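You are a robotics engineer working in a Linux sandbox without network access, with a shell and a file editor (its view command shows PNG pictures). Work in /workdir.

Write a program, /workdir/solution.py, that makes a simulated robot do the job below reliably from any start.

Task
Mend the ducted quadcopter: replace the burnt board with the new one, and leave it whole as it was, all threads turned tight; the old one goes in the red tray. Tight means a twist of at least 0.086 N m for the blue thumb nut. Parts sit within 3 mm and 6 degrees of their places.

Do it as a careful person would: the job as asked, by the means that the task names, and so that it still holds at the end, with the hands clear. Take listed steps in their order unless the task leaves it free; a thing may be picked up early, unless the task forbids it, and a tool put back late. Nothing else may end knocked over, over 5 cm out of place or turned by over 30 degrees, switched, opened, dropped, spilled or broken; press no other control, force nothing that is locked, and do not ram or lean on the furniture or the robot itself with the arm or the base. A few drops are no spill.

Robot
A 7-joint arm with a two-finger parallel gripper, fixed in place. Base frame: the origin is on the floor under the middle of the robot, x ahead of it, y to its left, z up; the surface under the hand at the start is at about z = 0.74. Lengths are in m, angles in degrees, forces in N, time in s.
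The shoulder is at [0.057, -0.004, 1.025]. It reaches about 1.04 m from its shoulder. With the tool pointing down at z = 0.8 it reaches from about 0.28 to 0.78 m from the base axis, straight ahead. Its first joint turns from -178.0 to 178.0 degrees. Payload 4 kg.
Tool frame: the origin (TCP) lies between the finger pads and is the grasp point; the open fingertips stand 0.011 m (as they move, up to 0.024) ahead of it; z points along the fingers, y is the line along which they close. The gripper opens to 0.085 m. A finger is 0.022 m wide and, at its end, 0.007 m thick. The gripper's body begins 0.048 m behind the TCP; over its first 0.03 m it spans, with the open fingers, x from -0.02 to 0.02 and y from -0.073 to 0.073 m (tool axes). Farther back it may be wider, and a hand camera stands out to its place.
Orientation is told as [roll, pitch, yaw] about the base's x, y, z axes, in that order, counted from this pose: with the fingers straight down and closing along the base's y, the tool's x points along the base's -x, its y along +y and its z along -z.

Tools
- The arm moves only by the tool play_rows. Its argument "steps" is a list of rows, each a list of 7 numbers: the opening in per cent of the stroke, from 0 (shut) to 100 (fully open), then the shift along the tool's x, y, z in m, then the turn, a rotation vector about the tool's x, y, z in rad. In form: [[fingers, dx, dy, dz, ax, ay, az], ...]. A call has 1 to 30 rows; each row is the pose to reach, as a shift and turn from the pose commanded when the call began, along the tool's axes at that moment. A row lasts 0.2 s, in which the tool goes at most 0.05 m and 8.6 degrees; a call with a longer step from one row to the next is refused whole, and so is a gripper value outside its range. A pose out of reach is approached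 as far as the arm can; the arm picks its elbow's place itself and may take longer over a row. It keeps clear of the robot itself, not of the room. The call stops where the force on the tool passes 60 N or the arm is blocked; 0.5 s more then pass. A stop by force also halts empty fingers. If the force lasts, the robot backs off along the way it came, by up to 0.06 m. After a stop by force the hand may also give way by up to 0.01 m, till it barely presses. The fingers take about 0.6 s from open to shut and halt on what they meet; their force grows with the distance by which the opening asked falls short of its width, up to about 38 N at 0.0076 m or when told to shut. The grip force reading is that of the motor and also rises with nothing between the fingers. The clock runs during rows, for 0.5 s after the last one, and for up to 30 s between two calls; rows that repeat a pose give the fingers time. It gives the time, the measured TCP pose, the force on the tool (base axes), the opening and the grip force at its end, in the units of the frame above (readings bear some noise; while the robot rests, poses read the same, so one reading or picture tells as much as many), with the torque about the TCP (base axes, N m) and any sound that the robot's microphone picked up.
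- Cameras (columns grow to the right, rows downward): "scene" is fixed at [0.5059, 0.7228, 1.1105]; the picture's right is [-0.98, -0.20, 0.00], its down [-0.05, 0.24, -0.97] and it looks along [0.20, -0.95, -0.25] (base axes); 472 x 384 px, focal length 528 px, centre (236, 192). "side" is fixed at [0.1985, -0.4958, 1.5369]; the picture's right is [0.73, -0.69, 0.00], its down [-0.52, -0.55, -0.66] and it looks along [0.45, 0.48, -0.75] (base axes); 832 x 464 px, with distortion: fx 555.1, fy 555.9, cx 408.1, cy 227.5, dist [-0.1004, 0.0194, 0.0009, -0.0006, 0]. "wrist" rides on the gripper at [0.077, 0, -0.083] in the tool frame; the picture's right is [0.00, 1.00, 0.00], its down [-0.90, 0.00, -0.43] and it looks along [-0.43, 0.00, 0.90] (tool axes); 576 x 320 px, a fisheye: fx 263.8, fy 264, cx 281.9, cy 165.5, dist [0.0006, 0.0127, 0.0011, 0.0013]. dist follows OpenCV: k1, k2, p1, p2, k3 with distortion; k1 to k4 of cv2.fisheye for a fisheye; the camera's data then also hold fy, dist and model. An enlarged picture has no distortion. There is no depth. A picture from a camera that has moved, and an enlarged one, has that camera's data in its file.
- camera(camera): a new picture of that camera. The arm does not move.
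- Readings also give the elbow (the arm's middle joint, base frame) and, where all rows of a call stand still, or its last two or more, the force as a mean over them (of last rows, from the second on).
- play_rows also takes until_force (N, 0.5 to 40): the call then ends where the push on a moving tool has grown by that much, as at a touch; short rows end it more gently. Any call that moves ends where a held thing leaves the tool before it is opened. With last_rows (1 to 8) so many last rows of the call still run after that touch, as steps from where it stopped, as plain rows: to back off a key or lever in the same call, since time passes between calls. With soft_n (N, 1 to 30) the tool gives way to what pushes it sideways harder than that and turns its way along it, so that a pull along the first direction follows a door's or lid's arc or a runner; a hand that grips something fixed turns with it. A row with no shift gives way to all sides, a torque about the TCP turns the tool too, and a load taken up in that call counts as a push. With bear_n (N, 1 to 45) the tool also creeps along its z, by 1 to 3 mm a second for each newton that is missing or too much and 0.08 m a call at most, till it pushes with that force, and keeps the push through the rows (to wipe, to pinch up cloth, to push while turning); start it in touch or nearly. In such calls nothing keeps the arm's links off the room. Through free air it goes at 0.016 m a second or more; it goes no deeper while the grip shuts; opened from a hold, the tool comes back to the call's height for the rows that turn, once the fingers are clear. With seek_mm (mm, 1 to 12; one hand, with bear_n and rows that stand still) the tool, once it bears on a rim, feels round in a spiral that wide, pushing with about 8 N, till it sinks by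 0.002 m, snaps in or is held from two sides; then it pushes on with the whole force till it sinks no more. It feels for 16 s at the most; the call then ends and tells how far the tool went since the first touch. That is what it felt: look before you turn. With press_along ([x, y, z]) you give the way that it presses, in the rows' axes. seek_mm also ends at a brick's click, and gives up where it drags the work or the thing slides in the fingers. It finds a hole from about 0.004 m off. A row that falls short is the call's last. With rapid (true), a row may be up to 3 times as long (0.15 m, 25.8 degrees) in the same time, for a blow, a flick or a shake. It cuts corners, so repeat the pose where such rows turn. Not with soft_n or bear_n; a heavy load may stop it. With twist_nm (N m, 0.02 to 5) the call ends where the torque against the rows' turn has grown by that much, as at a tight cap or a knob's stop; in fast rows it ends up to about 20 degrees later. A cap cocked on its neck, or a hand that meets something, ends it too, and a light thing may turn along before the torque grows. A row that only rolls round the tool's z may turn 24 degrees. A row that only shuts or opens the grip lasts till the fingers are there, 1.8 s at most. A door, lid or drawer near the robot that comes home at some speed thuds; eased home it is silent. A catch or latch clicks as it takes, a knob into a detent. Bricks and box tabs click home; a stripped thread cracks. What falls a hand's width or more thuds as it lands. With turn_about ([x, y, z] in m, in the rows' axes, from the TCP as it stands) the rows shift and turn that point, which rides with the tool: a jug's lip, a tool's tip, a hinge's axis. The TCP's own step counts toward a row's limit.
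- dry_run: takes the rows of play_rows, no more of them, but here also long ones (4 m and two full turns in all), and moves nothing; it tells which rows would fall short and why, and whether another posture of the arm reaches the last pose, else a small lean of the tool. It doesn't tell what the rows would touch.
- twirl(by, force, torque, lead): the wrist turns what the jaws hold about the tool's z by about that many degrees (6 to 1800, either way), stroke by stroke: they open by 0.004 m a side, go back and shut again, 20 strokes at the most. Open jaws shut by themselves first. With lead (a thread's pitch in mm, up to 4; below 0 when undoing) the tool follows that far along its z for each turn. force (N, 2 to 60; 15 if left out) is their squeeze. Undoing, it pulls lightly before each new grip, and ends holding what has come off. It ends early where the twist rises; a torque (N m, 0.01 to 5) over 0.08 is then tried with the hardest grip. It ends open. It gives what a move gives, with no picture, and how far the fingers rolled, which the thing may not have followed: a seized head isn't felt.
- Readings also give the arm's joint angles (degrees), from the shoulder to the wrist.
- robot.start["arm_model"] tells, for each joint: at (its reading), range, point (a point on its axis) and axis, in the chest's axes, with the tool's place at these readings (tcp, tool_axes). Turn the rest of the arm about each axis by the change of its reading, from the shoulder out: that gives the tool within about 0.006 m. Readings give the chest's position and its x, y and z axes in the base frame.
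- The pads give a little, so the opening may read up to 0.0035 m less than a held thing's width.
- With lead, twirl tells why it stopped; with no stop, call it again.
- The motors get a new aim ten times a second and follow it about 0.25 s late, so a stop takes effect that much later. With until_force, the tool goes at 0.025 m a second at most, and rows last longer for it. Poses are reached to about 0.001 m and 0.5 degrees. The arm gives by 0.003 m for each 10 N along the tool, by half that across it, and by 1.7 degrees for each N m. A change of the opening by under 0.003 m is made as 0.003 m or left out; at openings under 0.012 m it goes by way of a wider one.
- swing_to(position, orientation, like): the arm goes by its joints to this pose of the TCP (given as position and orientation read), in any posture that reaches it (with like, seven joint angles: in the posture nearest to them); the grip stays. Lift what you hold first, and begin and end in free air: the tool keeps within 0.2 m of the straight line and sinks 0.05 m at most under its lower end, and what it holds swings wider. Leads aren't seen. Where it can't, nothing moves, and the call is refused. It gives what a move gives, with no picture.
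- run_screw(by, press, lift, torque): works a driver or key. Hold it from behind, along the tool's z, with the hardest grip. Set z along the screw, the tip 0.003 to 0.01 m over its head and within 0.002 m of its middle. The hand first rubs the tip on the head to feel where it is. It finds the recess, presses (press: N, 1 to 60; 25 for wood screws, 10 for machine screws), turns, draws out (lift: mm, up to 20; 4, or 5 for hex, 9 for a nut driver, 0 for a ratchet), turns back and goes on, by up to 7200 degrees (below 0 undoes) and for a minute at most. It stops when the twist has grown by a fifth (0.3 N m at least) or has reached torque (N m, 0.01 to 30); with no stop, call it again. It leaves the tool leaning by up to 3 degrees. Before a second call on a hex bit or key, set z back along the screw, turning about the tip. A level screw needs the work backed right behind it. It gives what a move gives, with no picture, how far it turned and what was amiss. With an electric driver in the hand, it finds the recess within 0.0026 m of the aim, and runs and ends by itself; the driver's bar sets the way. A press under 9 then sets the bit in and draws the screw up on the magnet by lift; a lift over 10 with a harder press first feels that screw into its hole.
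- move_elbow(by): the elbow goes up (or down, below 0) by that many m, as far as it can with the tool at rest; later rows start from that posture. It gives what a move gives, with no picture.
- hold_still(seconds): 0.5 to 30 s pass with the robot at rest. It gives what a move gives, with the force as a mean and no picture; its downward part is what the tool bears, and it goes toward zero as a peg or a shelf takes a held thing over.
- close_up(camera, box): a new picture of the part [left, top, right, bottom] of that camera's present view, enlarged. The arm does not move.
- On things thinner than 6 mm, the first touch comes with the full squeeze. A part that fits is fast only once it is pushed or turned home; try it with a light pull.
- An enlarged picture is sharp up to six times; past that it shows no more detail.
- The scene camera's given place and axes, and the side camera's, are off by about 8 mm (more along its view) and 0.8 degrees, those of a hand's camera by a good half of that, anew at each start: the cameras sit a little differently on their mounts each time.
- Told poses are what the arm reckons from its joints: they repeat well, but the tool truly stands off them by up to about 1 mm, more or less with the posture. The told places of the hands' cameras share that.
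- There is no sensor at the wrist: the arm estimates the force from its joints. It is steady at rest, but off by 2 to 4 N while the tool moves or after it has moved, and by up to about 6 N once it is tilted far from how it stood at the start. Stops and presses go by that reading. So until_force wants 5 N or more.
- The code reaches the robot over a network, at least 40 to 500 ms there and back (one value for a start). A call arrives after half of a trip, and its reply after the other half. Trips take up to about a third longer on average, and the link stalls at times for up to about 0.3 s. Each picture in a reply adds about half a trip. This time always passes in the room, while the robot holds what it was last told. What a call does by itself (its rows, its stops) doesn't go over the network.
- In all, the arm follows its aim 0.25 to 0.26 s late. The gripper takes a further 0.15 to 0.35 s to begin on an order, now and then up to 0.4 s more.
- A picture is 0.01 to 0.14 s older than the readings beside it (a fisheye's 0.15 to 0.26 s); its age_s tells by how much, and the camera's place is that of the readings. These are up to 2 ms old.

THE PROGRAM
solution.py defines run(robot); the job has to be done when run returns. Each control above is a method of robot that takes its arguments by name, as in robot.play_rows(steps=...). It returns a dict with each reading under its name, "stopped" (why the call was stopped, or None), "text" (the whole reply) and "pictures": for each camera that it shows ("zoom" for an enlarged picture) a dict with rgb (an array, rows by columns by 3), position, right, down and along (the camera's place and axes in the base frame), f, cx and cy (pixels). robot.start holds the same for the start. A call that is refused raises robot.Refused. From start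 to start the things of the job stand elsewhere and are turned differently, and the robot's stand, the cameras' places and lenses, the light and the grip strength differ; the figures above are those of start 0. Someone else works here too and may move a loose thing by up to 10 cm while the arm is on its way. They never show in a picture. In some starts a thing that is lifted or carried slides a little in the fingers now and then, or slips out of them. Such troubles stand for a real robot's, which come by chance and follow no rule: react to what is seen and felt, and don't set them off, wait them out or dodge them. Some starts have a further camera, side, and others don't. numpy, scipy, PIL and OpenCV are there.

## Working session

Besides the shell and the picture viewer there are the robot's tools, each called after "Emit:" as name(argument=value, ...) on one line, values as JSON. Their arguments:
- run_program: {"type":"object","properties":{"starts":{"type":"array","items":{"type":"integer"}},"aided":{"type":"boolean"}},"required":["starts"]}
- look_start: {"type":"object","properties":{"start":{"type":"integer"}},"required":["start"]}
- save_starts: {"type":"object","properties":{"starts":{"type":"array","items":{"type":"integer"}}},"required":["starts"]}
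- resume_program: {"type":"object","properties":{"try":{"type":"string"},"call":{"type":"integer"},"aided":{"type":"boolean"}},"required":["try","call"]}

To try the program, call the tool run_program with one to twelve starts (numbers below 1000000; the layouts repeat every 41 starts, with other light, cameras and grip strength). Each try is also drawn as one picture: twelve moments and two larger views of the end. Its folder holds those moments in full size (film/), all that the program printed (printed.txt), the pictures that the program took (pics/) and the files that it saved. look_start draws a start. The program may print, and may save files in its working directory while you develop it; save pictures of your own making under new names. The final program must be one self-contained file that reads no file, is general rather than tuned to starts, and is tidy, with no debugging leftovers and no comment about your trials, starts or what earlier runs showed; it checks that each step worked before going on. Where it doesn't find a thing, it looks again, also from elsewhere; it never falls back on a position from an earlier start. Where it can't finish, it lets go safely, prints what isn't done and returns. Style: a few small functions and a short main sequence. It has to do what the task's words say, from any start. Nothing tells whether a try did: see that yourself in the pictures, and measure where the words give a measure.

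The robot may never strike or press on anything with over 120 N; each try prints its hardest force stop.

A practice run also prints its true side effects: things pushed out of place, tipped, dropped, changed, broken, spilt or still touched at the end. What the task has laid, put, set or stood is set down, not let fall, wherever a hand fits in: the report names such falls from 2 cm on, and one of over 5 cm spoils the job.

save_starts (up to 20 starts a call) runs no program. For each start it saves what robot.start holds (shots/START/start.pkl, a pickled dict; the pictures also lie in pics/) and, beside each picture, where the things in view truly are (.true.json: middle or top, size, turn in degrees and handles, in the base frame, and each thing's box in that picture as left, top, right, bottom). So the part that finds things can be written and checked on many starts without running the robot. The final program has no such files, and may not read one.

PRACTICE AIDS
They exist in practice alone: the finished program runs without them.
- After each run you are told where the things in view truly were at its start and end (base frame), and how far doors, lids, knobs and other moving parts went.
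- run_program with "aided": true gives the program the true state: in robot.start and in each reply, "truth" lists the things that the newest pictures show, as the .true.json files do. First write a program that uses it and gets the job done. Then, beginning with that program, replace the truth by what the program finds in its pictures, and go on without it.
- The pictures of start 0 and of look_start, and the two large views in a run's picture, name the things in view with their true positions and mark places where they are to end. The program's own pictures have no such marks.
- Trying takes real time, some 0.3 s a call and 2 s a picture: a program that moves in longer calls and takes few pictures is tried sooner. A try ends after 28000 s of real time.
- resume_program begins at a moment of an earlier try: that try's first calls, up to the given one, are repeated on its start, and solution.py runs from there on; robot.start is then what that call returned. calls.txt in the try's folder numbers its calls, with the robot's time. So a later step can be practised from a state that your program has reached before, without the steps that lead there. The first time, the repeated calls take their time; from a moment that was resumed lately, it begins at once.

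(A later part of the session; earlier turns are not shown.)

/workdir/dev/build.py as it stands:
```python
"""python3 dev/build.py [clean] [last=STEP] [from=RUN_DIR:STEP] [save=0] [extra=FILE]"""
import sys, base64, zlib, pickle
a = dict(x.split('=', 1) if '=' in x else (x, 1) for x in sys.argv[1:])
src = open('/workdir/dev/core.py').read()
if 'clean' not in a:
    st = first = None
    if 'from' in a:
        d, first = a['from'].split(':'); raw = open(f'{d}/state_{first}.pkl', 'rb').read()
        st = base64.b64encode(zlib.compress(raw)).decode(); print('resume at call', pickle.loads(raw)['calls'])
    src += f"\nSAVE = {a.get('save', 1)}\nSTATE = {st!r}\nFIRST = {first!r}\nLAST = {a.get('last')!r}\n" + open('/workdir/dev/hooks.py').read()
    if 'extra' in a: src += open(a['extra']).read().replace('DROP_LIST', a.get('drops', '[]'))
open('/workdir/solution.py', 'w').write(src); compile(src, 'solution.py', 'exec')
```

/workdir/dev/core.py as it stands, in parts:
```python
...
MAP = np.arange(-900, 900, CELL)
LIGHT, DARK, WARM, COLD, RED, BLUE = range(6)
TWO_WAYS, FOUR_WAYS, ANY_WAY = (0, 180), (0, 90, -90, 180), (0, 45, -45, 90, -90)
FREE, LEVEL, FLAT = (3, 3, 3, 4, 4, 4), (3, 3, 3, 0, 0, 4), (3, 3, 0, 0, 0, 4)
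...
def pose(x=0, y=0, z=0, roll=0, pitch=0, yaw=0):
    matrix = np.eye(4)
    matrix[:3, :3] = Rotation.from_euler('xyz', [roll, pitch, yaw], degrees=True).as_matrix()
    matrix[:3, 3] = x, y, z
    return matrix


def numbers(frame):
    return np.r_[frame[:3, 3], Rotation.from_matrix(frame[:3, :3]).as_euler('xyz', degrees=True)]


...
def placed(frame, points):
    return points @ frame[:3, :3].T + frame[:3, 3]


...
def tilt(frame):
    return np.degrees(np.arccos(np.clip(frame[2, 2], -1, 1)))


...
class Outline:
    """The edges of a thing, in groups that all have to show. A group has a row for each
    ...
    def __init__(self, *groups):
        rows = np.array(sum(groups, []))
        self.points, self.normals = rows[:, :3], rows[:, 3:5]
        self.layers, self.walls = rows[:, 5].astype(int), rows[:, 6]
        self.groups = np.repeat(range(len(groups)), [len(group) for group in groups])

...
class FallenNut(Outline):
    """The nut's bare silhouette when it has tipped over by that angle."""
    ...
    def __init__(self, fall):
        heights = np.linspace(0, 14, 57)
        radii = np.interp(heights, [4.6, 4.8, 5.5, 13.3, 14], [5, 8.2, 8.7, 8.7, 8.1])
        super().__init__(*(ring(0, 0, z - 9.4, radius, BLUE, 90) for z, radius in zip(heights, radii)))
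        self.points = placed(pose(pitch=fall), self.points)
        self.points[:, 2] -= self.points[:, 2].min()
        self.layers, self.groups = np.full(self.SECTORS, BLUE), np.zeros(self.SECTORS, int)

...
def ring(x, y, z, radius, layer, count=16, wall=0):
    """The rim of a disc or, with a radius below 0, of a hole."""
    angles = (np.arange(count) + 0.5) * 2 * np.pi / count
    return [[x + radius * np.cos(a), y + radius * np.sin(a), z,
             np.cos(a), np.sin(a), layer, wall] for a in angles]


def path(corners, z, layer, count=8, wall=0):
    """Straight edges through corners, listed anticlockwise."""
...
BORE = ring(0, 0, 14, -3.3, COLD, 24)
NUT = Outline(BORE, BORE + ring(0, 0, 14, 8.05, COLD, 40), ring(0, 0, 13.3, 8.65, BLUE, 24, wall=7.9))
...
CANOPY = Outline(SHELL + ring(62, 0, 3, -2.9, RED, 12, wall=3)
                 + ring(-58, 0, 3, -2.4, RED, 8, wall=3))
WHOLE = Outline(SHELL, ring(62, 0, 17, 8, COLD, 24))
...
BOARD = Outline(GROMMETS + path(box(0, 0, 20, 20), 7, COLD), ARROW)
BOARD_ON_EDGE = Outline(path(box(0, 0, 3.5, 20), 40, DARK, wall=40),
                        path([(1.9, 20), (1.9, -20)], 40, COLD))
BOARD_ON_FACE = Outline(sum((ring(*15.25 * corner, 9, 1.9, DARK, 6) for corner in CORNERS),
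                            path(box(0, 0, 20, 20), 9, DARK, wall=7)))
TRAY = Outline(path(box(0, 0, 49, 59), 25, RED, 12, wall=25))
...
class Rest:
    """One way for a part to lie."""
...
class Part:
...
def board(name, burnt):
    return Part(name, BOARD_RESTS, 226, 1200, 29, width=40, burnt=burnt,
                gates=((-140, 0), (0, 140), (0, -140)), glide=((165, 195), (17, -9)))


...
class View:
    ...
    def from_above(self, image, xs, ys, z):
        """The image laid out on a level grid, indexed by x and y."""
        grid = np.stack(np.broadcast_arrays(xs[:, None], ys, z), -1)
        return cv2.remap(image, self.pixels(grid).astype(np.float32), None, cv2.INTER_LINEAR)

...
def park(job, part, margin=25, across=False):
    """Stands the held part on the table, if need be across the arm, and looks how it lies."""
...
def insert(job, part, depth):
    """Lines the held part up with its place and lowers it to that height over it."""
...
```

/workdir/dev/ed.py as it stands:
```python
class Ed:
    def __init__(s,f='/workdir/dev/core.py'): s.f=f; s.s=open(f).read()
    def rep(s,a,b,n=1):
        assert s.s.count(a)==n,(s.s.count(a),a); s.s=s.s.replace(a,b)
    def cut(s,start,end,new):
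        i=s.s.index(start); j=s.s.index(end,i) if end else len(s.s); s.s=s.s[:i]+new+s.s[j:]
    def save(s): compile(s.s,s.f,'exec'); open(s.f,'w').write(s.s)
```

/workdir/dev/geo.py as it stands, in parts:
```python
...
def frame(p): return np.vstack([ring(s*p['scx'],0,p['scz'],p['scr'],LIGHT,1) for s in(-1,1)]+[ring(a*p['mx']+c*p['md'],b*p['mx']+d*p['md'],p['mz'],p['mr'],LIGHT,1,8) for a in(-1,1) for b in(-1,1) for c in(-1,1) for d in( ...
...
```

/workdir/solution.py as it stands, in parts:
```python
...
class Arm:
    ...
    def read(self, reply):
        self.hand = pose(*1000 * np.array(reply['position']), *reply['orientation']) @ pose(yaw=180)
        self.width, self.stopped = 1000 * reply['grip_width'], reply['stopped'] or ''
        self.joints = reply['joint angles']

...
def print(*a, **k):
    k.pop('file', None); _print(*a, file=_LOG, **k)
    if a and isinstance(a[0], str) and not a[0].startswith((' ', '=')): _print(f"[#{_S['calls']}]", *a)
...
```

```bash
cd /workdir; cp dev/core.py dev/core_v4.py; sed -n '168,245p' dev/core.py; sed -n '/^class Job/,/^def look/p' dev/core.py; sed -n '/^def outside_frame/,/^def tip_up/p' dev/core.py
```

```text
            for a, b in ((1, 1), (-1, 1), (-1, -1), (1, -1), (1, 1))]


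CORNERS = np.array(list(product((-1, 1), repeat=2)))
DUCTS = 56 * CORNERS
FRAME = Outline(sum((ring(*duct + 4.5 * corner, 0.5, 1.3, LIGHT, 8)
                     for duct in DUCTS for corner in CORNERS), [])
                + ring(-74, 0, 1.2, 2.65, LIGHT) + ring(76, 0, 1.2, 2.65, LIGHT))
BORE = ring(0, 0, 14, -3.3, COLD, 24)
NUT = Outline(BORE, BORE + ring(0, 0, 14, 8.05, COLD, 40), ring(0, 0, 13.3, 8.65, BLUE, 24, wall=7.9))
SHELL = (mirrored(path([(71.1, 0), (71.1, 9.1)], 3, RED, 4, wall=3)
                  + path([(71, 9.1), (31, 9.1)], 3, RED, 12, wall=3)
                  + path([(28.9, 11), (28.9, 25)], 22.4, RED, 6, wall=22.4)
                  + path([(18, 25.6), (0, 25.6)], 26.5, RED, 4, wall=26.5)
                  + path([(2, 25.6), (-16, 25.6)], 27.6, RED, 4, wall=27.6)
                  + path([(-28.9, 25), (-28.9, 14)], 22.4, RED, 6, wall=22.4)
                  + path([(-32, 12.1), (-44, 12.1)], 20.4, RED, 6, wall=17)
                  + path([(-52, 9.1), (-65.2, 9.1), (-65.2, 0)], 3, RED, 4, wall=3)))
CANOPY = Outline(SHELL + ring(62, 0, 3, -2.9, RED, 12, wall=3)
                 + ring(-58, 0, 3, -2.4, RED, 8, wall=3))
WHOLE = Outline(SHELL, ring(62, 0, 17, 8, COLD, 24))
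GROMMETS = sum((ring(*15.25 * corner, 9, radius, WARM, 12)
                for corner in CORNERS for radius in (3.85, -1.9)), [])
ARROW = path([(-18.95, 0), (-9.3, -7.28), (-9.3, 7.28), (-18.95, 0)], 7, LIGHT)
BOARD = Outline(GROMMETS + path(box(0, 0, 20, 20), 7, COLD), ARROW)
BOARD_ON_EDGE = Outline(path(box(0, 0, 3.5, 20), 40, DARK, wall=40),
                        path([(1.9, 20), (1.9, -20)], 40, COLD))
BOARD_ON_FACE = Outline(sum((ring(*15.25 * corner, 9, 1.9, DARK, 6) for corner in CORNERS),
                            path(box(0, 0, 20, 20), 9, DARK, wall=7)))
TRAY = Outline(path(box(0, 0, 49, 59), 25, RED, 12, wall=25))


@dataclass(eq=False)
class Rest:
    """One way for a part to lie."""
    outline: Outline
    headings: range = range(1)   # that look different
    turns: tuple = ()            # headings of the hand that can hold it
    tips: float = 1.5            # the fingertips over the table, when it is gripped
    slack: tuple = FREE          # how freely a picture may move and turn it
    enough: float = 0.5          # the score by which it is known


@dataclass(eq=False)
class Part:
    name: str
    rests: list                  # upright first
    hue: float
    area: float                  # of that hue, seen from above
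    radius: float
    width: float = 0             # between the jaws
    leeway: float = 8            # how far off its middle it may be held for fitting
    place: np.ndarray = field(default_factory=pose)
    pins: float = 12.3           # what it has to clear on its way into place
    gates: tuple = ((-130, 0),)  # where it may pass the drone's edge
    glide: tuple = ((0,), (17,))  # distances from the drone's middle, and carrying heights there
    tip: float = 90              # how far it is turned at a time when it has fallen over
    burnt: bool = None           # tells the two boards apart
    pose: np.ndarray = None      # where it was last seen
    held: np.ndarray = None      # its pose in the hand
    fallen: int = 0              # which of its rests it has
    lost: bool = False           # it has slipped and has not been seen since

    @property
    def rest(self):
        return self.rests[self.fallen]

    @property
    def outline(self):
        return self.rest.outline


BOARD_RESTS = [Rest(BOARD, range(0, 360, 5), FOUR_WAYS, 1),
               Rest(BOARD_ON_EDGE, range(0, 360, 5), TWO_WAYS, 16, LEVEL, 0.7),
               Rest(BOARD_ON_FACE, range(-45, 45, 5), FOUR_WAYS, 1, FREE, 0.7)]
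NUT_RESTS = [Rest(NUT, range(1), ANY_WAY, 1.5, LEVEL, 0.62),
             Rest(FallenNut(54), range(0, 360, 10), TWO_WAYS, 1.5, FLAT, 0.8),
             Rest(FallenNut(90), range(0, 360, 10), FOUR_WAYS, 1.5, FLAT, 0.8),
class Job:
    """The arm, the parts and what is known of where they are."""

    def __init__(self, robot):
        self.arm = Arm(robot)
        self.drone = None
        self.bare = np.zeros((len(MAP), len(MAP)), bool)
        self.old, self.new = board('burnt board', burnt=True), board('new board', burnt=False)
        self.canopy = Part('canopy', [Rest(CANOPY, range(0, 360, 3), TWO_WAYS, 4)], 22, 4000, 72,
                           width=50.6, leeway=10, gates=((-180, 0),))
        self.nut = Part('nut', NUT_RESTS, 215, 350, 10, width=17.5, place=pose(62, 0, 3), pins=9,
                        glide=((35, 105), (37, 5)), tip=72)
        self.parts = self.nut, self.canopy, self.old, self.new
        self.tray = Part('tray', [Rest(TRAY, range(-90, 90, 3), slack=FLAT)], 358, 13000, 78)

    @property
    def table(self):
        return TABLE if self.drone is None else self.drone[2, 3] - STAND

    def others(self, part):
        """The things that may stand in that part's way."""
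        return [other for other in (self.tray, self.nut, self.canopy, self.new) if other is not part]

    def aloft(self, hand):
        """That pose of the hand, drawn back along the fingers to the travelling height."""
        return hand @ pose(z=max(0, self.table + STAND + CRUISE - hand[2, 3]) / hand[2, 2])

    def travel(self, goal):
        for stop in (self.aloft(self.arm.hand), self.aloft(goal), goal):
            if max(gap(self.arm.hand, stop)) > 2:
                self.arm.move(stop)


def look(arm, points, frame, margin):
def outside_frame(x, y):
    """How far points lie outside the ducts and the plate's ends, seen from above."""
    discs = [(*duct, 47) for duct in DUCTS] + [(-59, 0, 26), (59, 0, 26)]
    return np.min([np.hypot(x - a, y - b) - radius for a, b, radius in discs], axis=0)


def clearance(job, part, points):
    """How near points come to the frame, the leaflet behind its tail, or other parts."""
    x, y, z = placed(inv(job.drone), points).T
    leaflet = max(100, (inv(job.drone) @ part.pose)[0, 3] + 32) + 0.55 * (z + STAND)
    gaps = [leaflet - x, np.maximum(outside_frame(x, y), z)]
    for other in job.others(part):
        local, size = placed(inv(other.pose), points), abs(other.outline.points).max(0)
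        gaps.append((abs(local) - size).max(1))
    return np.min(gaps)


def fittable(job, part, held):
    """Whether a part that is held like this can go straight into its place."""
    hand = job.drone @ part.place @ inv(held)
    tips = placed(inv(held), np.array([0, 0, -fingertips(part.width)]))
    return (not part.fallen and abs(tips[:2]).max() < part.leeway and tilt(held) < 11
            and abs(twist(hand)) < 135 and (tilt(held) < 2 or spare_reach(job.aloft(hand)) > 8))


def grasps(part):
    """Ways to hold a part: the hand's heading on it, offset along it and lean."""
    offsets = (0, 7, -7, 14, -14) if part.outline.points[:, 0].max() > 15 else (0,)
    return product(part.rest.turns, offsets, (0, 9, -9, 18, -18, 30, -30, 45, -45))


def choose_grasp(job, part, ways, shunned):
    """The hand's pose in the part's frame: clear of other things, within reach, plain,
    and unlike the shunned ones."""
    points, options = hand_points(part.width + 8), []
    for turn, offset, lean in ways:
        tips = pose(offset, 0, part.rest.tips + 11 * abs(np.sin(np.radians(lean))), pitch=lean)
        grasp = pose(yaw=turn) @ tips @ pose(z=fingertips(part.width))
        grasp[2, 3] += max(0, job.table + 1.5 - placed(part.pose @ grasp, points)[:, 2].min())
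        hand = part.pose @ grasp
        way = np.vstack([placed(hand @ pose(z=back), points) for back in (0, 15, 30, 45)])
        room = clearance(job, part, way)
        reach = min(spare_reach(job.aloft(hand)), spare_reach(raised(hand, 50)))
        alike = sum(min(gap(grasp, other @ pose(yaw=yaw))[1] for yaw in TWO_WAYS) < 20
                    for other in shunned)
        cost = (3 * max(0, 6 - room) + 3 * max(0, -room) + 3 * max(0, 8 - reach)
                + 3 * max(0, abs(twist(hand)) - 150) + 0.3 * abs(offset) + 0.01 * abs(turn)
                + 0.3 * abs(lean) + 0.5 * max(0, abs(lean) - 18) + grasp[2, 3]
                + 4 * (not fittable(job, part, inv(grasp))) + 10 * alike)
        options.append((cost, grasp))
    return min(options, key=lambda option: option[0])[1]


def check_grip(job, part):
    """Takes the part's pose in the hand anew, as it may have slid; tells whether it shows."""
    if part.fallen:
        return False
    arm = job.arm
    expected = arm.hand @ part.held
    view = look(arm, part.outline.points, expected, 10)
    frame, quality = fit(view, part.outline, expected, (1, 1, 1, 0.2, 0.2, 1))
    if quality < 0.45 or gap(frame, expected)[0] > 1.5:
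        guesses = [expected, *search(view, part.outline, expected, [0], 15)]
        frame, quality = best_fit(view, part.outline, guesses)
    if quality > 0.4:
        part.held = inv(arm.hand) @ frame
    return quality > 0.4


def pinch_crosswise(job, part, grasp):
    """Centres a round part under the hand, where there is room to turn."""
    arm, points = job.arm, hand_points(part.width + 8)
    way = [part.pose @ grasp @ pose(yaw=yaw) for yaw in
           np.linspace(0, -np.copysign(90, twist(arm.hand)), 5)]
    if tilt(way[0]) > 4 or min(clearance(job, part, placed(hand, points)) for hand in way) < 3:
        return
    arm.feel(way[-1])
    arm.grip(0)
    aside = (inv(arm.hand) @ part.pose)[1, 3]
    part.pose[:3, 3] -= aside * arm.hand[:3, 1]
    arm.grip(part.width + 8)
    arm.feel(part.pose @ grasp)


def lift(job, part):
    """Raises the gripped part off its pins, or out from under the frame and up past it."""
    arm = job.arm
    x, y, z = placed(inv(job.drone) @ arm.hand @ part.held, part.outline.points).T
    if z.max() < -10 and outside_frame(x, y).min() < 4:
        shifts = sorted(product(range(-48, 49, 3), repeat=2), key=norm)
        shift = max(shifts, key=lambda s: min(4, outside_frame(x + s[0], y + s[1]).min()))
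        arm.feel(job.drone @ pose(*shift, 2) @ inv(job.drone) @ arm.hand)
    arm.move(raised(arm.hand, max(16, 10 - z.min())), 4)


def approach(job, part, grasp, hidden):
    """Brings the open fingers round the part and takes its pose anew on the way.
    Stops short where it does not show, unless it is known to be hidden."""
    arm = job.arm
    job.travel(job.aloft(part.pose @ grasp))
    arm.grip(part.width + 8)
    for back in (29 + 3 * (part is job.canopy), 12):
        if not (see(arm, part) or hidden):
            return False
        arm.feel(part.pose @ grasp @ pose(z=back), 5)
    arm.feel(part.pose @ grasp)
    return True


def pinch(job, part, grasp):
    """Shuts the fingers on the part; tells whether they hold it."""
    arm = job.arm
    if gap(arm.hand, part.pose @ grasp)[0] > 3:
        return False
    if part.outline is NUT:
        pinch_crosswise(job, part, grasp)
    arm.grip(0)
    if abs(arm.width - part.width) < (5 if part.fallen else 2.5):
        arm.holding, part.held = True, inv(arm.hand) @ part.pose
    else:
        arm.grip(part.width + 12)
    return arm.holding


def pick_up(job, part, ways=None):
    shunned, hidden = [], False
    for _ in range(TRIES):
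        unwind(job)
        grasp, before = choose_grasp(job, part, ways or grasps(part), shunned), part.pose
        if not approach(job, part, grasp, hidden):
            locate(job, part)
            hidden = gap(before, part.pose)[0] < 4
            ways = ways if hidden else None
        elif pinch(job, part, grasp):
            lift(job, part)
            check_grip(job, part)
            return
        else:
            shunned, hidden = [*shunned, grasp], False
    raise Trouble(f'the {part.name} cannot be gripped')


def release(job, part):
    job.arm.grip(part.width + 8)
    part.pose, part.held = job.arm.hand @ part.held, None
    job.arm.move(job.aloft(job.arm.hand), 15)


def over(part, spot):
    """The hand's pose that stands the held part on a spot; the spot's heading is the hand's."""
    return spot @ pose(yaw=heading(part.held)) @ inv(part.held)


def carry(job, part, goal):
    """Takes the held part to over a goal: low, and past the open ducts by one of its gates."""
    def in_drone(hand):
        return inv(job.drone) @ hand @ part.held

    def low(hand):
        frame = in_drone(hand)
        underside = frame[2, 3] - part.radius * np.sin(np.radians(tilt(frame)))
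        return raised(hand, np.interp(norm(frame[:2, 3]), *part.glide) - underside)

    inner, outer = sorted(map(in_drone, (job.arm.hand, goal)), key=lambda end: norm(end[:2, 3]))
    job.arm.move(low(job.arm.hand))
    if norm(inner[:2, 3]) < 70 and norm(outer[:2, 3]) > 110:
        gate = min(part.gates, key=lambda gate: norm(gate - outer[:2, 3]))
        job.arm.move(low(job.drone @ pose(*gate - inner[:2, 3]) @ inner @ inv(part.held)), bend=low)
    job.arm.move(low(goal), bend=low)


def set_down(job, part, spot, early=5):
    """Lowers the part till it stands and lets go; keeps hold if it touches too early."""
    job.arm.feel(raised(over(part, spot), 12), 5)
    check_grip(job, part)
    job.arm.feel(raised(over(part, spot), -6), 1.5)
    if job.arm.hand[2, 3] - over(part, spot)[2, 3] > early:
        return False
    release(job, part)
    part.pose = level(raised(part.pose, spot[2, 3] - part.pose[2, 3]))
    return True


def free_spot(job, part, margin, blocked):
    """A place on bare table near the part's gate, beside the lane that leads there."""
    x, y = np.meshgrid(MAP, MAP, indexing='ij')
    along, aside, _ = placed(inv(job.drone), np.dstack([x, y, 0 * x])).transpose(2, 0, 1)
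    taken = [(spot, part.radius + 30) for spot in blocked]
    taken += [(other.pose, other.radius + 15) for other in job.others(part)]
    room = np.min([CELL * cv2.distanceTransform(np.uint8(job.bare), cv2.DIST_L2, 5),
                   outside_frame(along, aside),
                   *(np.hypot(x - at[0, 3], y - at[1, 3]) - size for at, size in taken)], axis=0)
    faults = part.radius + margin - room, 55 - abs(aside), abs(np.hypot(x, y) - 520) - 150
    best = np.argmin(np.hypot(along - part.gates[0][0], aside) + 20 * np.maximum(0, faults).sum(0))
    return pose(x.flat[best], y.flat[best], job.table)


def park(job, part, margin=25, across=False):
    """Stands the held part on the table, if need be across the arm, and looks how it lies."""
    roll = -heading(part.held) % 180 - 90 if across else -heading(part.held) / 2
    blocked = []
    for early in (5, 5, 60):
        spot = free_spot(job, part, margin, blocked)
        spot = spot @ pose(yaw=bearing(spot) + roll)
        carry(job, part, over(part, spot))
        if set_down(job, part, spot, early):
            return see(job.arm, part) or locate(job, part)
        blocked.append(spot)
    raise Trouble(f'there is no room for the {part.name}')


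def tip_up(job, part):
```

```bash
cd /workdir; cat > /tmp/e5.py <<'EOF'
import sys; sys.path.insert(0,'/workdir/dev')
from ed import Ed
e=Ed()
e.cut('class Part:','    @property\n    def rest','''class Part:
    name: str
    rests: list                    # upright first, upside down last
    hue: float
    area: float                    # of that hue, seen from above
    radius: float
    width: float = 0               # between the jaws
    leeway: float = 8              # how far off its middle it may be held for fitting
    place: np.ndarray = field(default_factory=pose)
    pins: float = 12.3             # what it has to clear on its way into place
    gates: tuple = ((-130, 0),)    # where it may pass the drone's edge
    glide: tuple = ((0,), (17,))   # distances from the drone's middle, and carrying heights there
    tip: float = 90                # how far it is turned at a time when it has fallen over
    burnt: bool = None             # tells the two boards apart
    pose: np.ndarray = None        # where it was last seen
    held: np.ndarray = None        # its pose in the hand
    fallen: int = 0                # which of its rests it has
    lost: bool = False             # it has slipped and has not been seen since

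''')
e.cut('BOARD_RESTS = [','# ---------------------------------------------------------------- pictures','''def make_board(name, burnt):
    rests = [Rest(BOARD, range(0, 360, 5), FOUR_WAYS, tips=1),
             Rest(BOARD_ON_EDGE, range(0, 360, 5), TWO_WAYS, tips=16, slack=LEVEL, enough=0.7),
             Rest(BOARD_ON_FACE, range(-45, 45, 5), FOUR_WAYS, tips=1, enough=0.7)]
    return Part(name, rests, hue=226, area=1200, radius=29, width=40, burnt=burnt,
                gates=((-140, 0), (0, 140), (0, -140)), glide=((165, 195), (17, -9)))


def make_nut():
    rests = [Rest(NUT, range(1), ANY_WAY, slack=LEVEL, enough=0.62),
             Rest(FallenNut(54), range(0, 360, 10), TWO_WAYS, slack=FLAT, enough=0.8),
             Rest(FallenNut(90), range(0, 360, 10), FOUR_WAYS, slack=FLAT, enough=0.8),
             Rest(FallenNut(180), range(1), ANY_WAY, slack=FLAT, enough=0.8)]
    return Part('nut', rests, hue=215, area=350, radius=10, width=17.5, place=pose(62, 0, 3),
                pins=9, glide=((35, 105), (37, 5)), tip=72)


def make_canopy(name, outline):
    rests = [Rest(outline, range(0, 360, 3), TWO_WAYS, tips=4)]
    return Part(name, rests, hue=22, area=4000, radius=72, width=50.6, leeway=10,
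                gates=((-180, 0),))


def make_tray():
    return Part('tray', [Rest(TRAY, range(-90, 90, 3), slack=FLAT)], hue=358, area=13000, radius=78)


''')
e.cut("        self.old, self.new = board(","    @property\n    def table","""        self.old, self.new = make_board('burnt board', True), make_board('new board', False)
        self.nut, self.canopy, self.tray = make_nut(), make_canopy('canopy', CANOPY), make_tray()
        self.parts = self.nut, self.canopy, self.old, self.new

""")
e.rep("""    whole = Part('quadcopter', [Rest(WHOLE, range(0, 360, 3))], 22, 4000, 72)
""","""    whole = make_canopy('canopy with its nut', WHOLE)
""")
e.rep("""        return [other for other in (self.tray, self.nut, self.canopy, self.new) if other is not part]
""","""        return [item for item in (self.tray, self.nut, self.canopy, self.new) if item is not part]
""")
e.rep("""        return min(np.bincount(self.groups, found) / np.bincount(self.groups))
""","""        return min(np.bincount(self.groups, found) / np.bincount(self.groups))
""")
e.rep("""        points, normals, up = placed(frame, self.points), self.normals @ frame[:3, :2].T, frame[:3, 2]
""","""        points, up = placed(frame, self.points), frame[:3, 2]
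        normals = self.normals @ frame[:3, :2].T
""")
e.rep("""        super().__init__(*(ring(0, 0, z - 9.4, radius, BLUE, 90) for z, radius in zip(heights, radii)))
""","""        super().__init__(*(ring(0, 0, z - 9.4, r, BLUE, 90) for z, r in zip(heights, radii)))
""")
e.rep("""NUT = Outline(BORE, BORE + ring(0, 0, 14, 8.05, COLD, 40), ring(0, 0, 13.3, 8.65, BLUE, 24, wall=7.9))
""","""NUT = Outline(BORE, BORE + ring(0, 0, 14, 8.05, COLD, 40),
              ring(0, 0, 13.3, 8.65, BLUE, 24, wall=7.9))
""")
e.rep("""    return cv2.split(cv2.cvtColor(view.from_above(view.rgb / white, MAP, MAP, z), cv2.COLOR_RGB2HSV))
""","""    flat = view.from_above(view.rgb / white, MAP, MAP, z)
    return cv2.split(cv2.cvtColor(flat, cv2.COLOR_RGB2HSV))
""")
e.save()
EOF
python3 /tmp/e5.py; awk 'length>100{print FILENAME": "FNR": "length}' dev/core.py; sed -n '/^def spot/,/^def see(/p' dev/core.py
```

```text
def spot(arm, part, guess):
    """Looks for the part round a rough place, however it lies."""
    view = look(arm, np.array([[0, 0, 0], [0, 0, part.width]]), guess, part.radius + 25)
    guesses = [search(view, rest.outline, guess, rest.headings) for rest in part.rests]
    return recognise(view, part, dict(enumerate(guesses)))


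def see(arm, part):
```

```bash
cd /workdir; cat > /tmp/e6.py <<'EOF'
import sys; sys.path.insert(0,'/workdir/dev')
from ed import Ed
e=Ed()
e.rep("from dataclasses import dataclass, field","from dataclasses import dataclass, field, replace")
e.rep("""    whole = make_canopy('canopy with its nut', WHOLE)
""","""    whole = replace(job.canopy, rests=[Rest(WHOLE, range(0, 360, 3))], width=0)
""")
e.rep("""def make_canopy(name, outline):
    rests = [Rest(outline, range(0, 360, 3), TWO_WAYS, tips=4)]
    return Part(name, rests,""","""def make_canopy():
    rests = [Rest(CANOPY, range(0, 360, 3), TWO_WAYS, tips=4)]
    return Part('canopy', rests,""")
e.rep("make_canopy('canopy', CANOPY)","make_canopy()")
e.save()
EOF
python3 /tmp/e6.py; python3 dev/build.py clean && python3 -c "
import solution as s
print([p.name for p in (s.make_nut(),s.make_canopy(),s.make_tray(),s.make_board('b',True))], s.replace(s.make_canopy(),width=0).width)
import ast,re
src=open('solution.py').read(); t=ast.parse(src)
names=[n.name for n in ast.walk(t) if isinstance(n,(ast.FunctionDef,ast.ClassDef))]+[x.id for n in t.body if isinstance(n,ast.Assign) for x in ast.walk(n.targets[0]) if isinstance(x,ast.Name)]+[a.asname or a.name for n in t.body if isinstance(n,(ast.Import,ast.ImportFrom)) for a in n.names]
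print('unused:',[n for n in names if len(re.findall(r'\b'+n+r'\b',src))<2])
print(max((n.end_lineno-n.lineno+1,n.name) for n in ast.walk(t) if isinstance(n,ast.FunctionDef)), src.count('\n'))
" ; grep -n "truth\|open(\|start [0-9]\|trial" solution.py; sed -n '/^def tip_up/,$p' solution.py | head -60
```

```text
['nut', 'canopy', 'tray', 'b'] 0
unused: []
(30, 'calibrate') 1126
def tip_up(job, part):
    """Turns a fallen part toward upright: it is picked up with the hand leaning
    one way and let go with the hand leaning the other."""
    arm, tips = job.arm, pose(z=-fingertips(part.width))
    upside_down = part.rest is part.rests[-1]
    park(job, part, 90, across=True)
    pick_up(job, part, [(0, -4 * upside_down, 30)])
    if tilt(part.held) < 25:
        return park(job, part)
    arm.move(arm.hand @ tips @ pose(pitch=-part.tip) @ inv(tips))
    arm.feel(raised(arm.hand, job.table + part.radius + 8 - (arm.hand @ tips)[2, 3]), 5)
    arm.feel(raised(arm.hand, -part.radius - 8), 1)
    part.lost = True
    release(job, part)
    job.travel(lookout(bearing(part.pose), 460))
    locate(job, part)


def in_tray(job, part):
    return (abs((inv(job.tray.pose) @ part.pose)[:3, 3]) < (40, 50, 9)).all()


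def lay_in_tray(job, part):
    for _ in range(3):
        carry(job, part, over(part, job.tray.pose))
        if not see(job.arm, job.tray):
            locate(job, job.tray)
        elif set_down(job, part, raised(job.tray.pose, 3)):
            break
    if not (part.held is None and see(job.arm, part) and in_tray(job, part)):
        raise Trouble(f'the {part.name} is not in the tray')


# ---------------------------------------------------------------- taking apart and fitting

def insert(job, part, depth):
    """Lines the held part up with its place and lowers it to that height over it."""
    arm = job.arm

    def goal(height):
        return raised(job.drone @ part.place @ inv(part.held), height)

    carry(job, part, goal(0))
    for _ in range(3):
        arm.move(goal(part.pins + 7), 8)
        if not (check_grip(job, part) and fittable(job, part, part.held)):
            break
        see_drone(job)
        arm.move(goal(part.pins + 2), 2)
        arm.feel(goal(depth - 2), 1)
        if arm.hand[2, 3] < goal(depth + 2)[2, 3]:
            return
    raise Trouble(f'the {part.name} does not go into its place')


def in_place(job, part, depth=0):
    """Looks whether the part sits in its place, or at most that far above it."""
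    job.travel(job.aloft(job.drone @ part.place))
    see_drone(job)
    home = job.drone @ part.place
```

```bash
cd /workdir; python3 - <<'EOF'
import sys; sys.path.insert(0,'/workdir/dev')
from ed import Ed
e=Ed()
e.rep("""    if tilt(part.held) < 25:
        return park(job, part)
""","""    *_, lean, _ = numbers(inv(part.held))
    if lean < 25:
        return park(job, part)
""")
e.save()
EOF
python3 dev/build.py clean && python3 -c "
import solution as s
for t,l in ((0,30),(180,30),(0,-30),(90,45)): print(s.numbers(s.pose(yaw=t)@s.pose(pitch=l))[3:].round())
"; cmp solution.py dev/core.py && echo clean; cp dev/core.py dev/core_v5.py
```

```text
[ 0. 30.  0.]
[  0.  30. 180.]
[  0. -30.   0.]
[-0. 45. 90.]
clean
```

Emit:
run_program(starts=[102,94])

```text
start 102: the program ran to its end; ended at 643 s after 175 calls; force stops 0; side effects: none; picture: runs/034_start102/film.png
truly, at the start (base frame, m): new board middle [0.358, -0.573, 0.744], turned 134.0 degrees; orange canopy middle [0.235, -0.613, 0.802], turned -180.0 degrees; blue thumb nut middle [0.235, -0.672, 0.797], turned -180.0 degrees; red tray top [-0.015, -0.57, 0.743], turned -180.0 degrees
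truly, at the end (base frame, m): new board middle [0.235, -0.611, 0.791], turned -180.0 degrees; orange canopy middle [0.235, -0.614, 0.802], turned 180.0 degrees; blue thumb nut middle [0.235, -0.672, 0.797], turned 160.0 degrees; burnt board middle [-0.014, -0.569, 0.748], turned 180.0 degrees; red tray top [-0.015, -0.57, 0.743], turned 180.0 degrees; red tray middle [-0.015, -0.57, 0.752], turned 180.0 degrees; antistatic pad middle [0.455, -0.56, 0.744], turned -180.0 degrees
The quadcopter is mended.

start 94: the program ran to its end; ended at 694 s after 202 calls; force stops 0; side effects: none; picture: runs/034_start94/film.png
truly, at the start (base frame, m): new board middle [0.566, -0.092, 0.744], turned 78.0 degrees; orange canopy middle [0.713, -0.065, 0.802], turned -90.0 degrees; blue thumb nut middle [0.772, -0.065, 0.797], turned -90.0 degrees; red tray top [0.67, -0.315, 0.743], turned -90.0 degrees; red tray middle [0.67, -0.315, 0.752], turned -90.0 degrees
truly, at the end (base frame, m): new board middle [0.71, -0.065, 0.791], turned -90.0 degrees; orange canopy middle [0.713, -0.065, 0.802], turned -90.0 degrees; blue thumb nut middle [0.772, -0.065, 0.797], turned -89.0 degrees; burnt board middle [0.669, -0.315, 0.748], turned -90.0 degrees; red tray top [0.67, -0.314, 0.743], turned -90.0 degrees; antistatic pad middle [0.66, 0.155, 0.744], turned -90.0 degrees; red tray middle [0.67, -0.314, 0.752], turned -90.0 degrees
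The quadcopter is mended.
```

Emit:
run_program(starts=[30,31,32,33,34,35,36,37,38,39,40])

```text
start 30: the program ran to its end; ended at 679 s after 171 calls; force stops 0; side effects: none; picture: runs/035_start30/film.png
truly, at the start (base frame, m): new board middle [0.64, 0.099, 0.744], turned 8.0 degrees; orange canopy middle [0.613, -0.065, 0.802], turned -90.0 degrees; blue thumb nut middle [0.672, -0.065, 0.797], turned -90.0 degrees; red tray top [0.57, -0.315, 0.743], turned -90.0 degrees; antistatic pad middle [0.56, 0.155, 0.744], turned -90.0 degrees
truly, at the end (base frame, m): new board middle [0.611, -0.065, 0.791], turned -90.0 degrees; orange canopy middle [0.613, -0.065, 0.802], turned -90.0 degrees; blue thumb nut middle [0.672, -0.065, 0.797], turned -90.0 degrees; burnt board middle [0.569, -0.316, 0.748], turned -90.0 degrees; red tray top [0.57, -0.315, 0.743], turned -90.0 degrees; antistatic pad middle [0.56, 0.155, 0.744], turned -90.0 degrees; red tray middle [0.57, -0.315, 0.752], turned -90.0 degrees; leaflet middle [0.869, -0.147, 0.873], turned -95.0 degrees
The quadcopter is mended.

start 31: the program ran to its end; ended at 709 s after 171 calls; force stops 0; side effects: none; picture: runs/035_start31/film.png
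truly, at the start (base frame, m): new board middle [0.61, 0.304, 0.744], turned 46.0 degrees; orange canopy middle [0.713, -0.015, 0.802], turned -90.0 degrees; blue thumb nut middle [0.772, -0.015, 0.797], turned -90.0 degrees; red tray top [0.67, -0.265, 0.743], turned -90.0 degrees; antistatic pad middle [0.66, 0.205, 0.744], turned -90.0 degrees
truly, at the end (base frame, m): new board middle [0.711, -0.015, 0.791], turned -90.0 degrees; orange canopy middle [0.713, -0.015, 0.802], turned -90.0 degrees; blue thumb nut middle [0.772, -0.015, 0.797], turned -92.0 degrees; burnt board middle [0.669, -0.265, 0.748], turned -90.0 degrees; red tray top [0.67, -0.265, 0.743], turned -90.0 degrees; antistatic pad middle [0.66, 0.205, 0.744], turned -90.0 degrees; red tray middle [0.67, -0.265, 0.752], turned -90.0 degrees
The quadcopter is mended.

start 32: the program ran to its end; ended at 674 s after 176 calls; force stops 0; side effects: none; picture: runs/035_start32/film.png
truly, at the start (base frame, m): new board middle [0.748, 0.155, 0.744], turned 127.0 degrees; orange canopy middle [0.713, -0.015, 0.802], turned -90.0 degrees; blue thumb nut middle [0.772, -0.015, 0.797], turned -90.0 degrees; red tray top [0.67, -0.265, 0.743], turned -90.0 degrees
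truly, at the end (base frame, m): new board middle [0.711, -0.015, 0.791], turned -90.0 degrees; orange canopy middle [0.713, -0.014, 0.802], turned -90.0 degrees; blue thumb nut middle [0.772, -0.015, 0.797], turned -120.0 degrees; burnt board middle [0.665, -0.253, 0.748], turned -88.0 degrees; red tray top [0.665, -0.254, 0.743], turned -88.0 degrees; antistatic pad middle [0.66, 0.205, 0.744], turned -90.0 degrees; red tray middle [0.665, -0.254, 0.752], turned -88.0 degrees
remove_old_board: the burnt board is not in the tray
The quadcopter is mended.

start 33: the program ran to its end; ended at 705 s after 213 calls; force stops 0; side effects: none; picture: runs/035_start33/film.png
truly, at the start (base frame, m): new board middle [0.685, 0.167, 0.75], turned 174.0 degrees; orange canopy middle [0.663, 0.035, 0.802], turned -90.0 degrees; blue thumb nut middle [0.722, 0.035, 0.797], turned -90.0 degrees; red tray top [0.62, -0.215, 0.743], turned -90.0 degrees; antistatic pad middle [0.64, 0.181, 0.744], turned -107.0 degrees
truly, at the end (base frame, m): new board middle [0.661, 0.035, 0.791], turned -90.0 degrees; orange canopy middle [0.664, 0.036, 0.802], turned -90.0 degrees; blue thumb nut middle [0.722, 0.035, 0.797], turned -106.0 degrees; burnt board middle [0.621, -0.214, 0.748], turned -90.0 degrees; red tray top [0.62, -0.215, 0.743], turned -90.0 degrees; antistatic pad middle [0.64, 0.181, 0.744], turned -107.0 degrees; red tray middle [0.62, -0.215, 0.752], turned -90.0 degrees
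fit_canopy: the canopy does not go into its place
The quadcopter is mended.

start 34: the program ran to its end; ended at 644 s after 171 calls; force stops 0; side effects: none; picture: runs/035_start34/film.png
truly, at the start (base frame, m): new board middle [0.659, 0.133, 0.744], turned 137.0 degrees; orange canopy middle [0.613, -0.065, 0.802], turned -90.0 degrees; blue thumb nut middle [0.672, -0.065, 0.797], turned -90.0 degrees; red tray top [0.57, -0.315, 0.743], turned -90.0 degrees; red tray middle [0.57, -0.315, 0.752], turned -90.0 degrees
truly, at the end (base frame, m): new board middle [0.611, -0.065, 0.791], turned -90.0 degrees; orange canopy middle [0.613, -0.065, 0.802], turned -90.0 degrees; blue thumb nut middle [0.672, -0.065, 0.797], turned -79.0 degrees; burnt board middle [0.57, -0.313, 0.748], turned -90.0 degrees; red tray top [0.57, -0.315, 0.743], turned -90.0 degrees; antistatic pad middle [0.56, 0.155, 0.744], turned -90.0 degrees; leaflet middle [0.827, -0.06, 0.873], turned -85.0 degrees; red tray middle [0.57, -0.315, 0.752], turned -90.0 degrees
The quadcopter is mended.

start 35: the program ran to its end; ended at 677 s after 197 calls; force stops 0; side effects: none; picture: runs/035_start35/film.png
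truly, at the start (base frame, m): new board middle [0.518, 0.134, 0.744], turned -86.0 degrees; orange canopy middle [0.663, -0.065, 0.802], turned -90.0 degrees; blue thumb nut middle [0.722, -0.065, 0.797], turned -90.0 degrees; red tray top [0.62, -0.315, 0.743], turned -90.0 degrees; antistatic pad middle [0.61, 0.155, 0.744], turned -90.0 degrees; red tray middle [0.62, -0.315, 0.752], turned -90.0 degrees
truly, at the end (base frame, m): new board middle [0.66, -0.065, 0.791], turned -90.0 degrees; orange canopy middle [0.663, -0.065, 0.802], turned -90.0 degrees; blue thumb nut middle [0.722, -0.065, 0.797], turned -108.0 degrees; burnt board middle [0.618, -0.316, 0.748], turned -90.0 degrees; red tray top [0.62, -0.315, 0.743], turned -90.0 degrees; antistatic pad middle [0.61, 0.155, 0.744], turned -90.0 degrees; red tray middle [0.62, -0.315, 0.752], turned -90.0 degrees; leaflet middle [0.863, -0.134, 0.873], turned -92.0 degrees
The quadcopter is mended.

start 36: the program ran to its end; ended at 641 s after 172 calls; force stops 0; side effects: none; picture: runs/035_start36/film.png
truly, at the start (base frame, m): new board middle [0.521, -0.366, 0.744], turned 51.0 degrees; orange canopy middle [0.458, -0.479, 0.802], turned -135.0 degrees; blue thumb nut middle [0.5, -0.521, 0.797], turned -135.0 degrees; red tray top [0.251, -0.626, 0.743], turned -135.0 degrees; antistatic pad middle [0.576, -0.286, 0.744], turned -135.0 degrees
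truly, at the end (base frame, m): new board middle [0.456, -0.478, 0.791], turned -135.0 degrees; orange canopy middle [0.459, -0.479, 0.802], turned -135.0 degrees; blue thumb nut middle [0.5, -0.521, 0.797], turned -152.0 degrees; burnt board middle [0.249, -0.625, 0.748], turned -135.0 degrees; red tray top [0.251, -0.626, 0.743], turned -135.0 degrees; antistatic pad middle [0.576, -0.286, 0.744], turned -135.0 degrees; red tray middle [0.251, -0.626, 0.752], turned -135.0 degrees
The quadcopter is mended.

start 37: the program ran to its end; ended at 781 s after 258 calls; force stops 0; side effects: none; picture: runs/035_start37/film.png
truly, at the start (base frame, m): new board middle [0.489, 0.072, 0.744], turned 87.0 degrees; orange canopy middle [0.613, 0.035, 0.802], turned -90.0 degrees; blue thumb nut middle [0.672, 0.035, 0.797], turned -90.0 degrees; red tray top [0.57, -0.215, 0.743], turned -90.0 degrees; antistatic pad middle [0.56, 0.255, 0.744], turned -90.0 degrees
truly, at the end (base frame, m): new board middle [0.61, 0.035, 0.791], turned -90.0 degrees; orange canopy middle [0.614, 0.035, 0.802], turned -91.0 degrees; blue thumb nut middle [0.672, 0.035, 0.797], turned -108.0 degrees; burnt board middle [0.569, -0.215, 0.748], turned -90.0 degrees; red tray top [0.57, -0.215, 0.743], turned -90.0 degrees; antistatic pad middle [0.56, 0.255, 0.744], turned -90.0 degrees; red tray middle [0.57, -0.215, 0.752], turned -90.0 degrees; leaflet middle [0.845, 0.031, 0.873], turned -92.0 degrees
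fit_canopy: the part slipped out of the fingers
tighten_nut: the nut does not go into its place
The quadcopter is mended.

start 38: the program ran to its end; ended at 791 s after 282 calls; force stops 0; side effects: none; picture: runs/035_start38/film.png
truly, at the start (base frame, m): new board middle [0.652, 0.205, 0.744], turned 144.0 degrees; orange canopy middle [0.663, 0.085, 0.802], turned -90.0 degrees; blue thumb nut middle [0.722, 0.085, 0.797], turned -90.0 degrees; red tray top [0.62, -0.165, 0.743], turned -90.0 degrees; red tray middle [0.62, -0.165, 0.752], turned -90.0 degrees
truly, at the end (base frame, m): new board middle [0.66, 0.085, 0.791], turned -90.0 degrees; orange canopy middle [0.663, 0.085, 0.802], turned -90.0 degrees; blue thumb nut middle [0.722, 0.085, 0.797], turned -109.0 degrees; burnt board middle [0.619, -0.166, 0.748], turned -90.0 degrees; red tray top [0.62, -0.165, 0.743], turned -90.0 degrees; red tray middle [0.62, -0.165, 0.752], turned -90.0 degrees; antistatic pad middle [0.61, 0.305, 0.744], turned -90.0 degrees; leaflet middle [0.888, 0.139, 0.873], turned -91.0 degrees
remove_canopy: the part slipped out of the fingers
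fit_canopy: the canopy does not go into its place
fit_canopy: the canopy does not go into its place
fit_canopy: the part slipped out of the fingers
The quadcopter is mended.

start 39: the program ran to its end; ended at 683 s after 187 calls; force stops 0; side effects: none; picture: runs/035_start39/film.png
truly, at the start (base frame, m): new board middle [0.747, 0.22, 0.75], turned -150.0 degrees; orange canopy middle [0.663, 0.035, 0.802], turned -90.0 degrees; blue thumb nut middle [0.722, 0.035, 0.797], turned -90.0 degrees; red tray top [0.62, -0.215, 0.743], turned -90.0 degrees; red tray middle [0.62, -0.215, 0.752], turned -90.0 degrees; antistatic pad middle [0.69, 0.223, 0.744], turned -126.0 degrees
truly, at the end (base frame, m): new board middle [0.661, 0.036, 0.791], turned -90.0 degrees; orange canopy middle [0.663, 0.035, 0.802], turned -90.0 degrees; blue thumb nut middle [0.722, 0.035, 0.797], turned -111.0 degrees; burnt board middle [0.619, -0.216, 0.748], turned -90.0 degrees; red tray top [0.62, -0.215, 0.743], turned -90.0 degrees; red tray middle [0.62, -0.215, 0.752], turned -90.0 degrees; antistatic pad middle [0.69, 0.223, 0.744], turned -126.0 degrees
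The quadcopter is mended.

start 40: the program ran to its end; ended at 664 s after 181 calls; force stops 0; side effects: none; picture: runs/035_start40/film.png
truly, at the start (base frame, m): new board middle [0.527, 0.288, 0.751], turned 113.0 degrees; orange canopy middle [0.663, 0.035, 0.802], turned -90.0 degrees; blue thumb nut middle [0.722, 0.035, 0.797], turned -90.0 degrees; red tray top [0.62, -0.215, 0.743], turned -90.0 degrees; red tray middle [0.62, -0.215, 0.752], turned -90.0 degrees
truly, at the end (base frame, m): new board middle [0.66, 0.035, 0.791], turned -90.0 degrees; orange canopy middle [0.663, 0.035, 0.802], turned -90.0 degrees; blue thumb nut middle [0.722, 0.035, 0.797], turned -93.0 degrees; burnt board middle [0.619, -0.215, 0.748], turned -90.0 degrees; red tray top [0.62, -0.215, 0.743], turned -90.0 degrees; antistatic pad middle [0.484, 0.256, 0.744], turned -92.0 degrees; red tray middle [0.62, -0.215, 0.752], turned -90.0 degrees; leaflet middle [0.878, 0.08, 0.873], turned -90.0 degrees
The quadcopter is mended.
```

```bash
cd /workdir; cmp solution.py dev/core.py && echo "solution.py = clean core"; ls runs/035_start32 runs/035_start32/pics | head -20; grep -n "" runs/035_start32/calls.txt | sed -n 68,100p | cut -c1-200; cat runs/035_start32/printed.txt
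```

```text
solution.py = clean core
runs/035_start32:
calls.txt
film
film.png
pics
printed.txt
solution.py

runs/035_start32/pics:
000_scene.json
000_scene.png
000_side.json
000_side.png
000_wrist.json
000_wrist.png
004_wrist.json
004_wrist.png
006_wrist.json
006_wrist.png
007_zoom.json
68:68 323.6 s play_rows
69:69 323.8 s close_up
70:70 326.6 s play_rows
71:71 328.4 s play_rows
72:72 328.6 s close_up
73:73 330.0 s play_rows
74:74 330.2 s close_up
75:75 331.8 s play_rows
76:76 333.9 s play_rows
77:77 335.9 s play_rows
78:78 337.6 s play_rows
79:79 337.7 s close_up
80:80 338.7 s play_rows
81:81 340.8 s play_rows
82:82 342.6 s play_rows
83:83 342.7 s close_up
84:84 344.5 s play_rows
85:85 344.7 s close_up
86:86 348.2 s play_rows
87:87 350.0 s play_rows
88:88 354.5 s play_rows
89:89 354.6 s close_up
90:90 356.8 s play_rows
91:91 357.7 s play_rows
92:92 361.6 s play_rows
93:93 363.2 s play_rows
94:94 363.4 s close_up
95:95 366.8 s play_rows
96:96 367.0 s close_up
97:97 368.6 s play_rows
98:98 370.7 s play_rows
99:99 372.5 s play_rows
100:100 376.5 s play_rows
remove_old_board: the burnt board is not in the tray
The quadcopter is mended.
```

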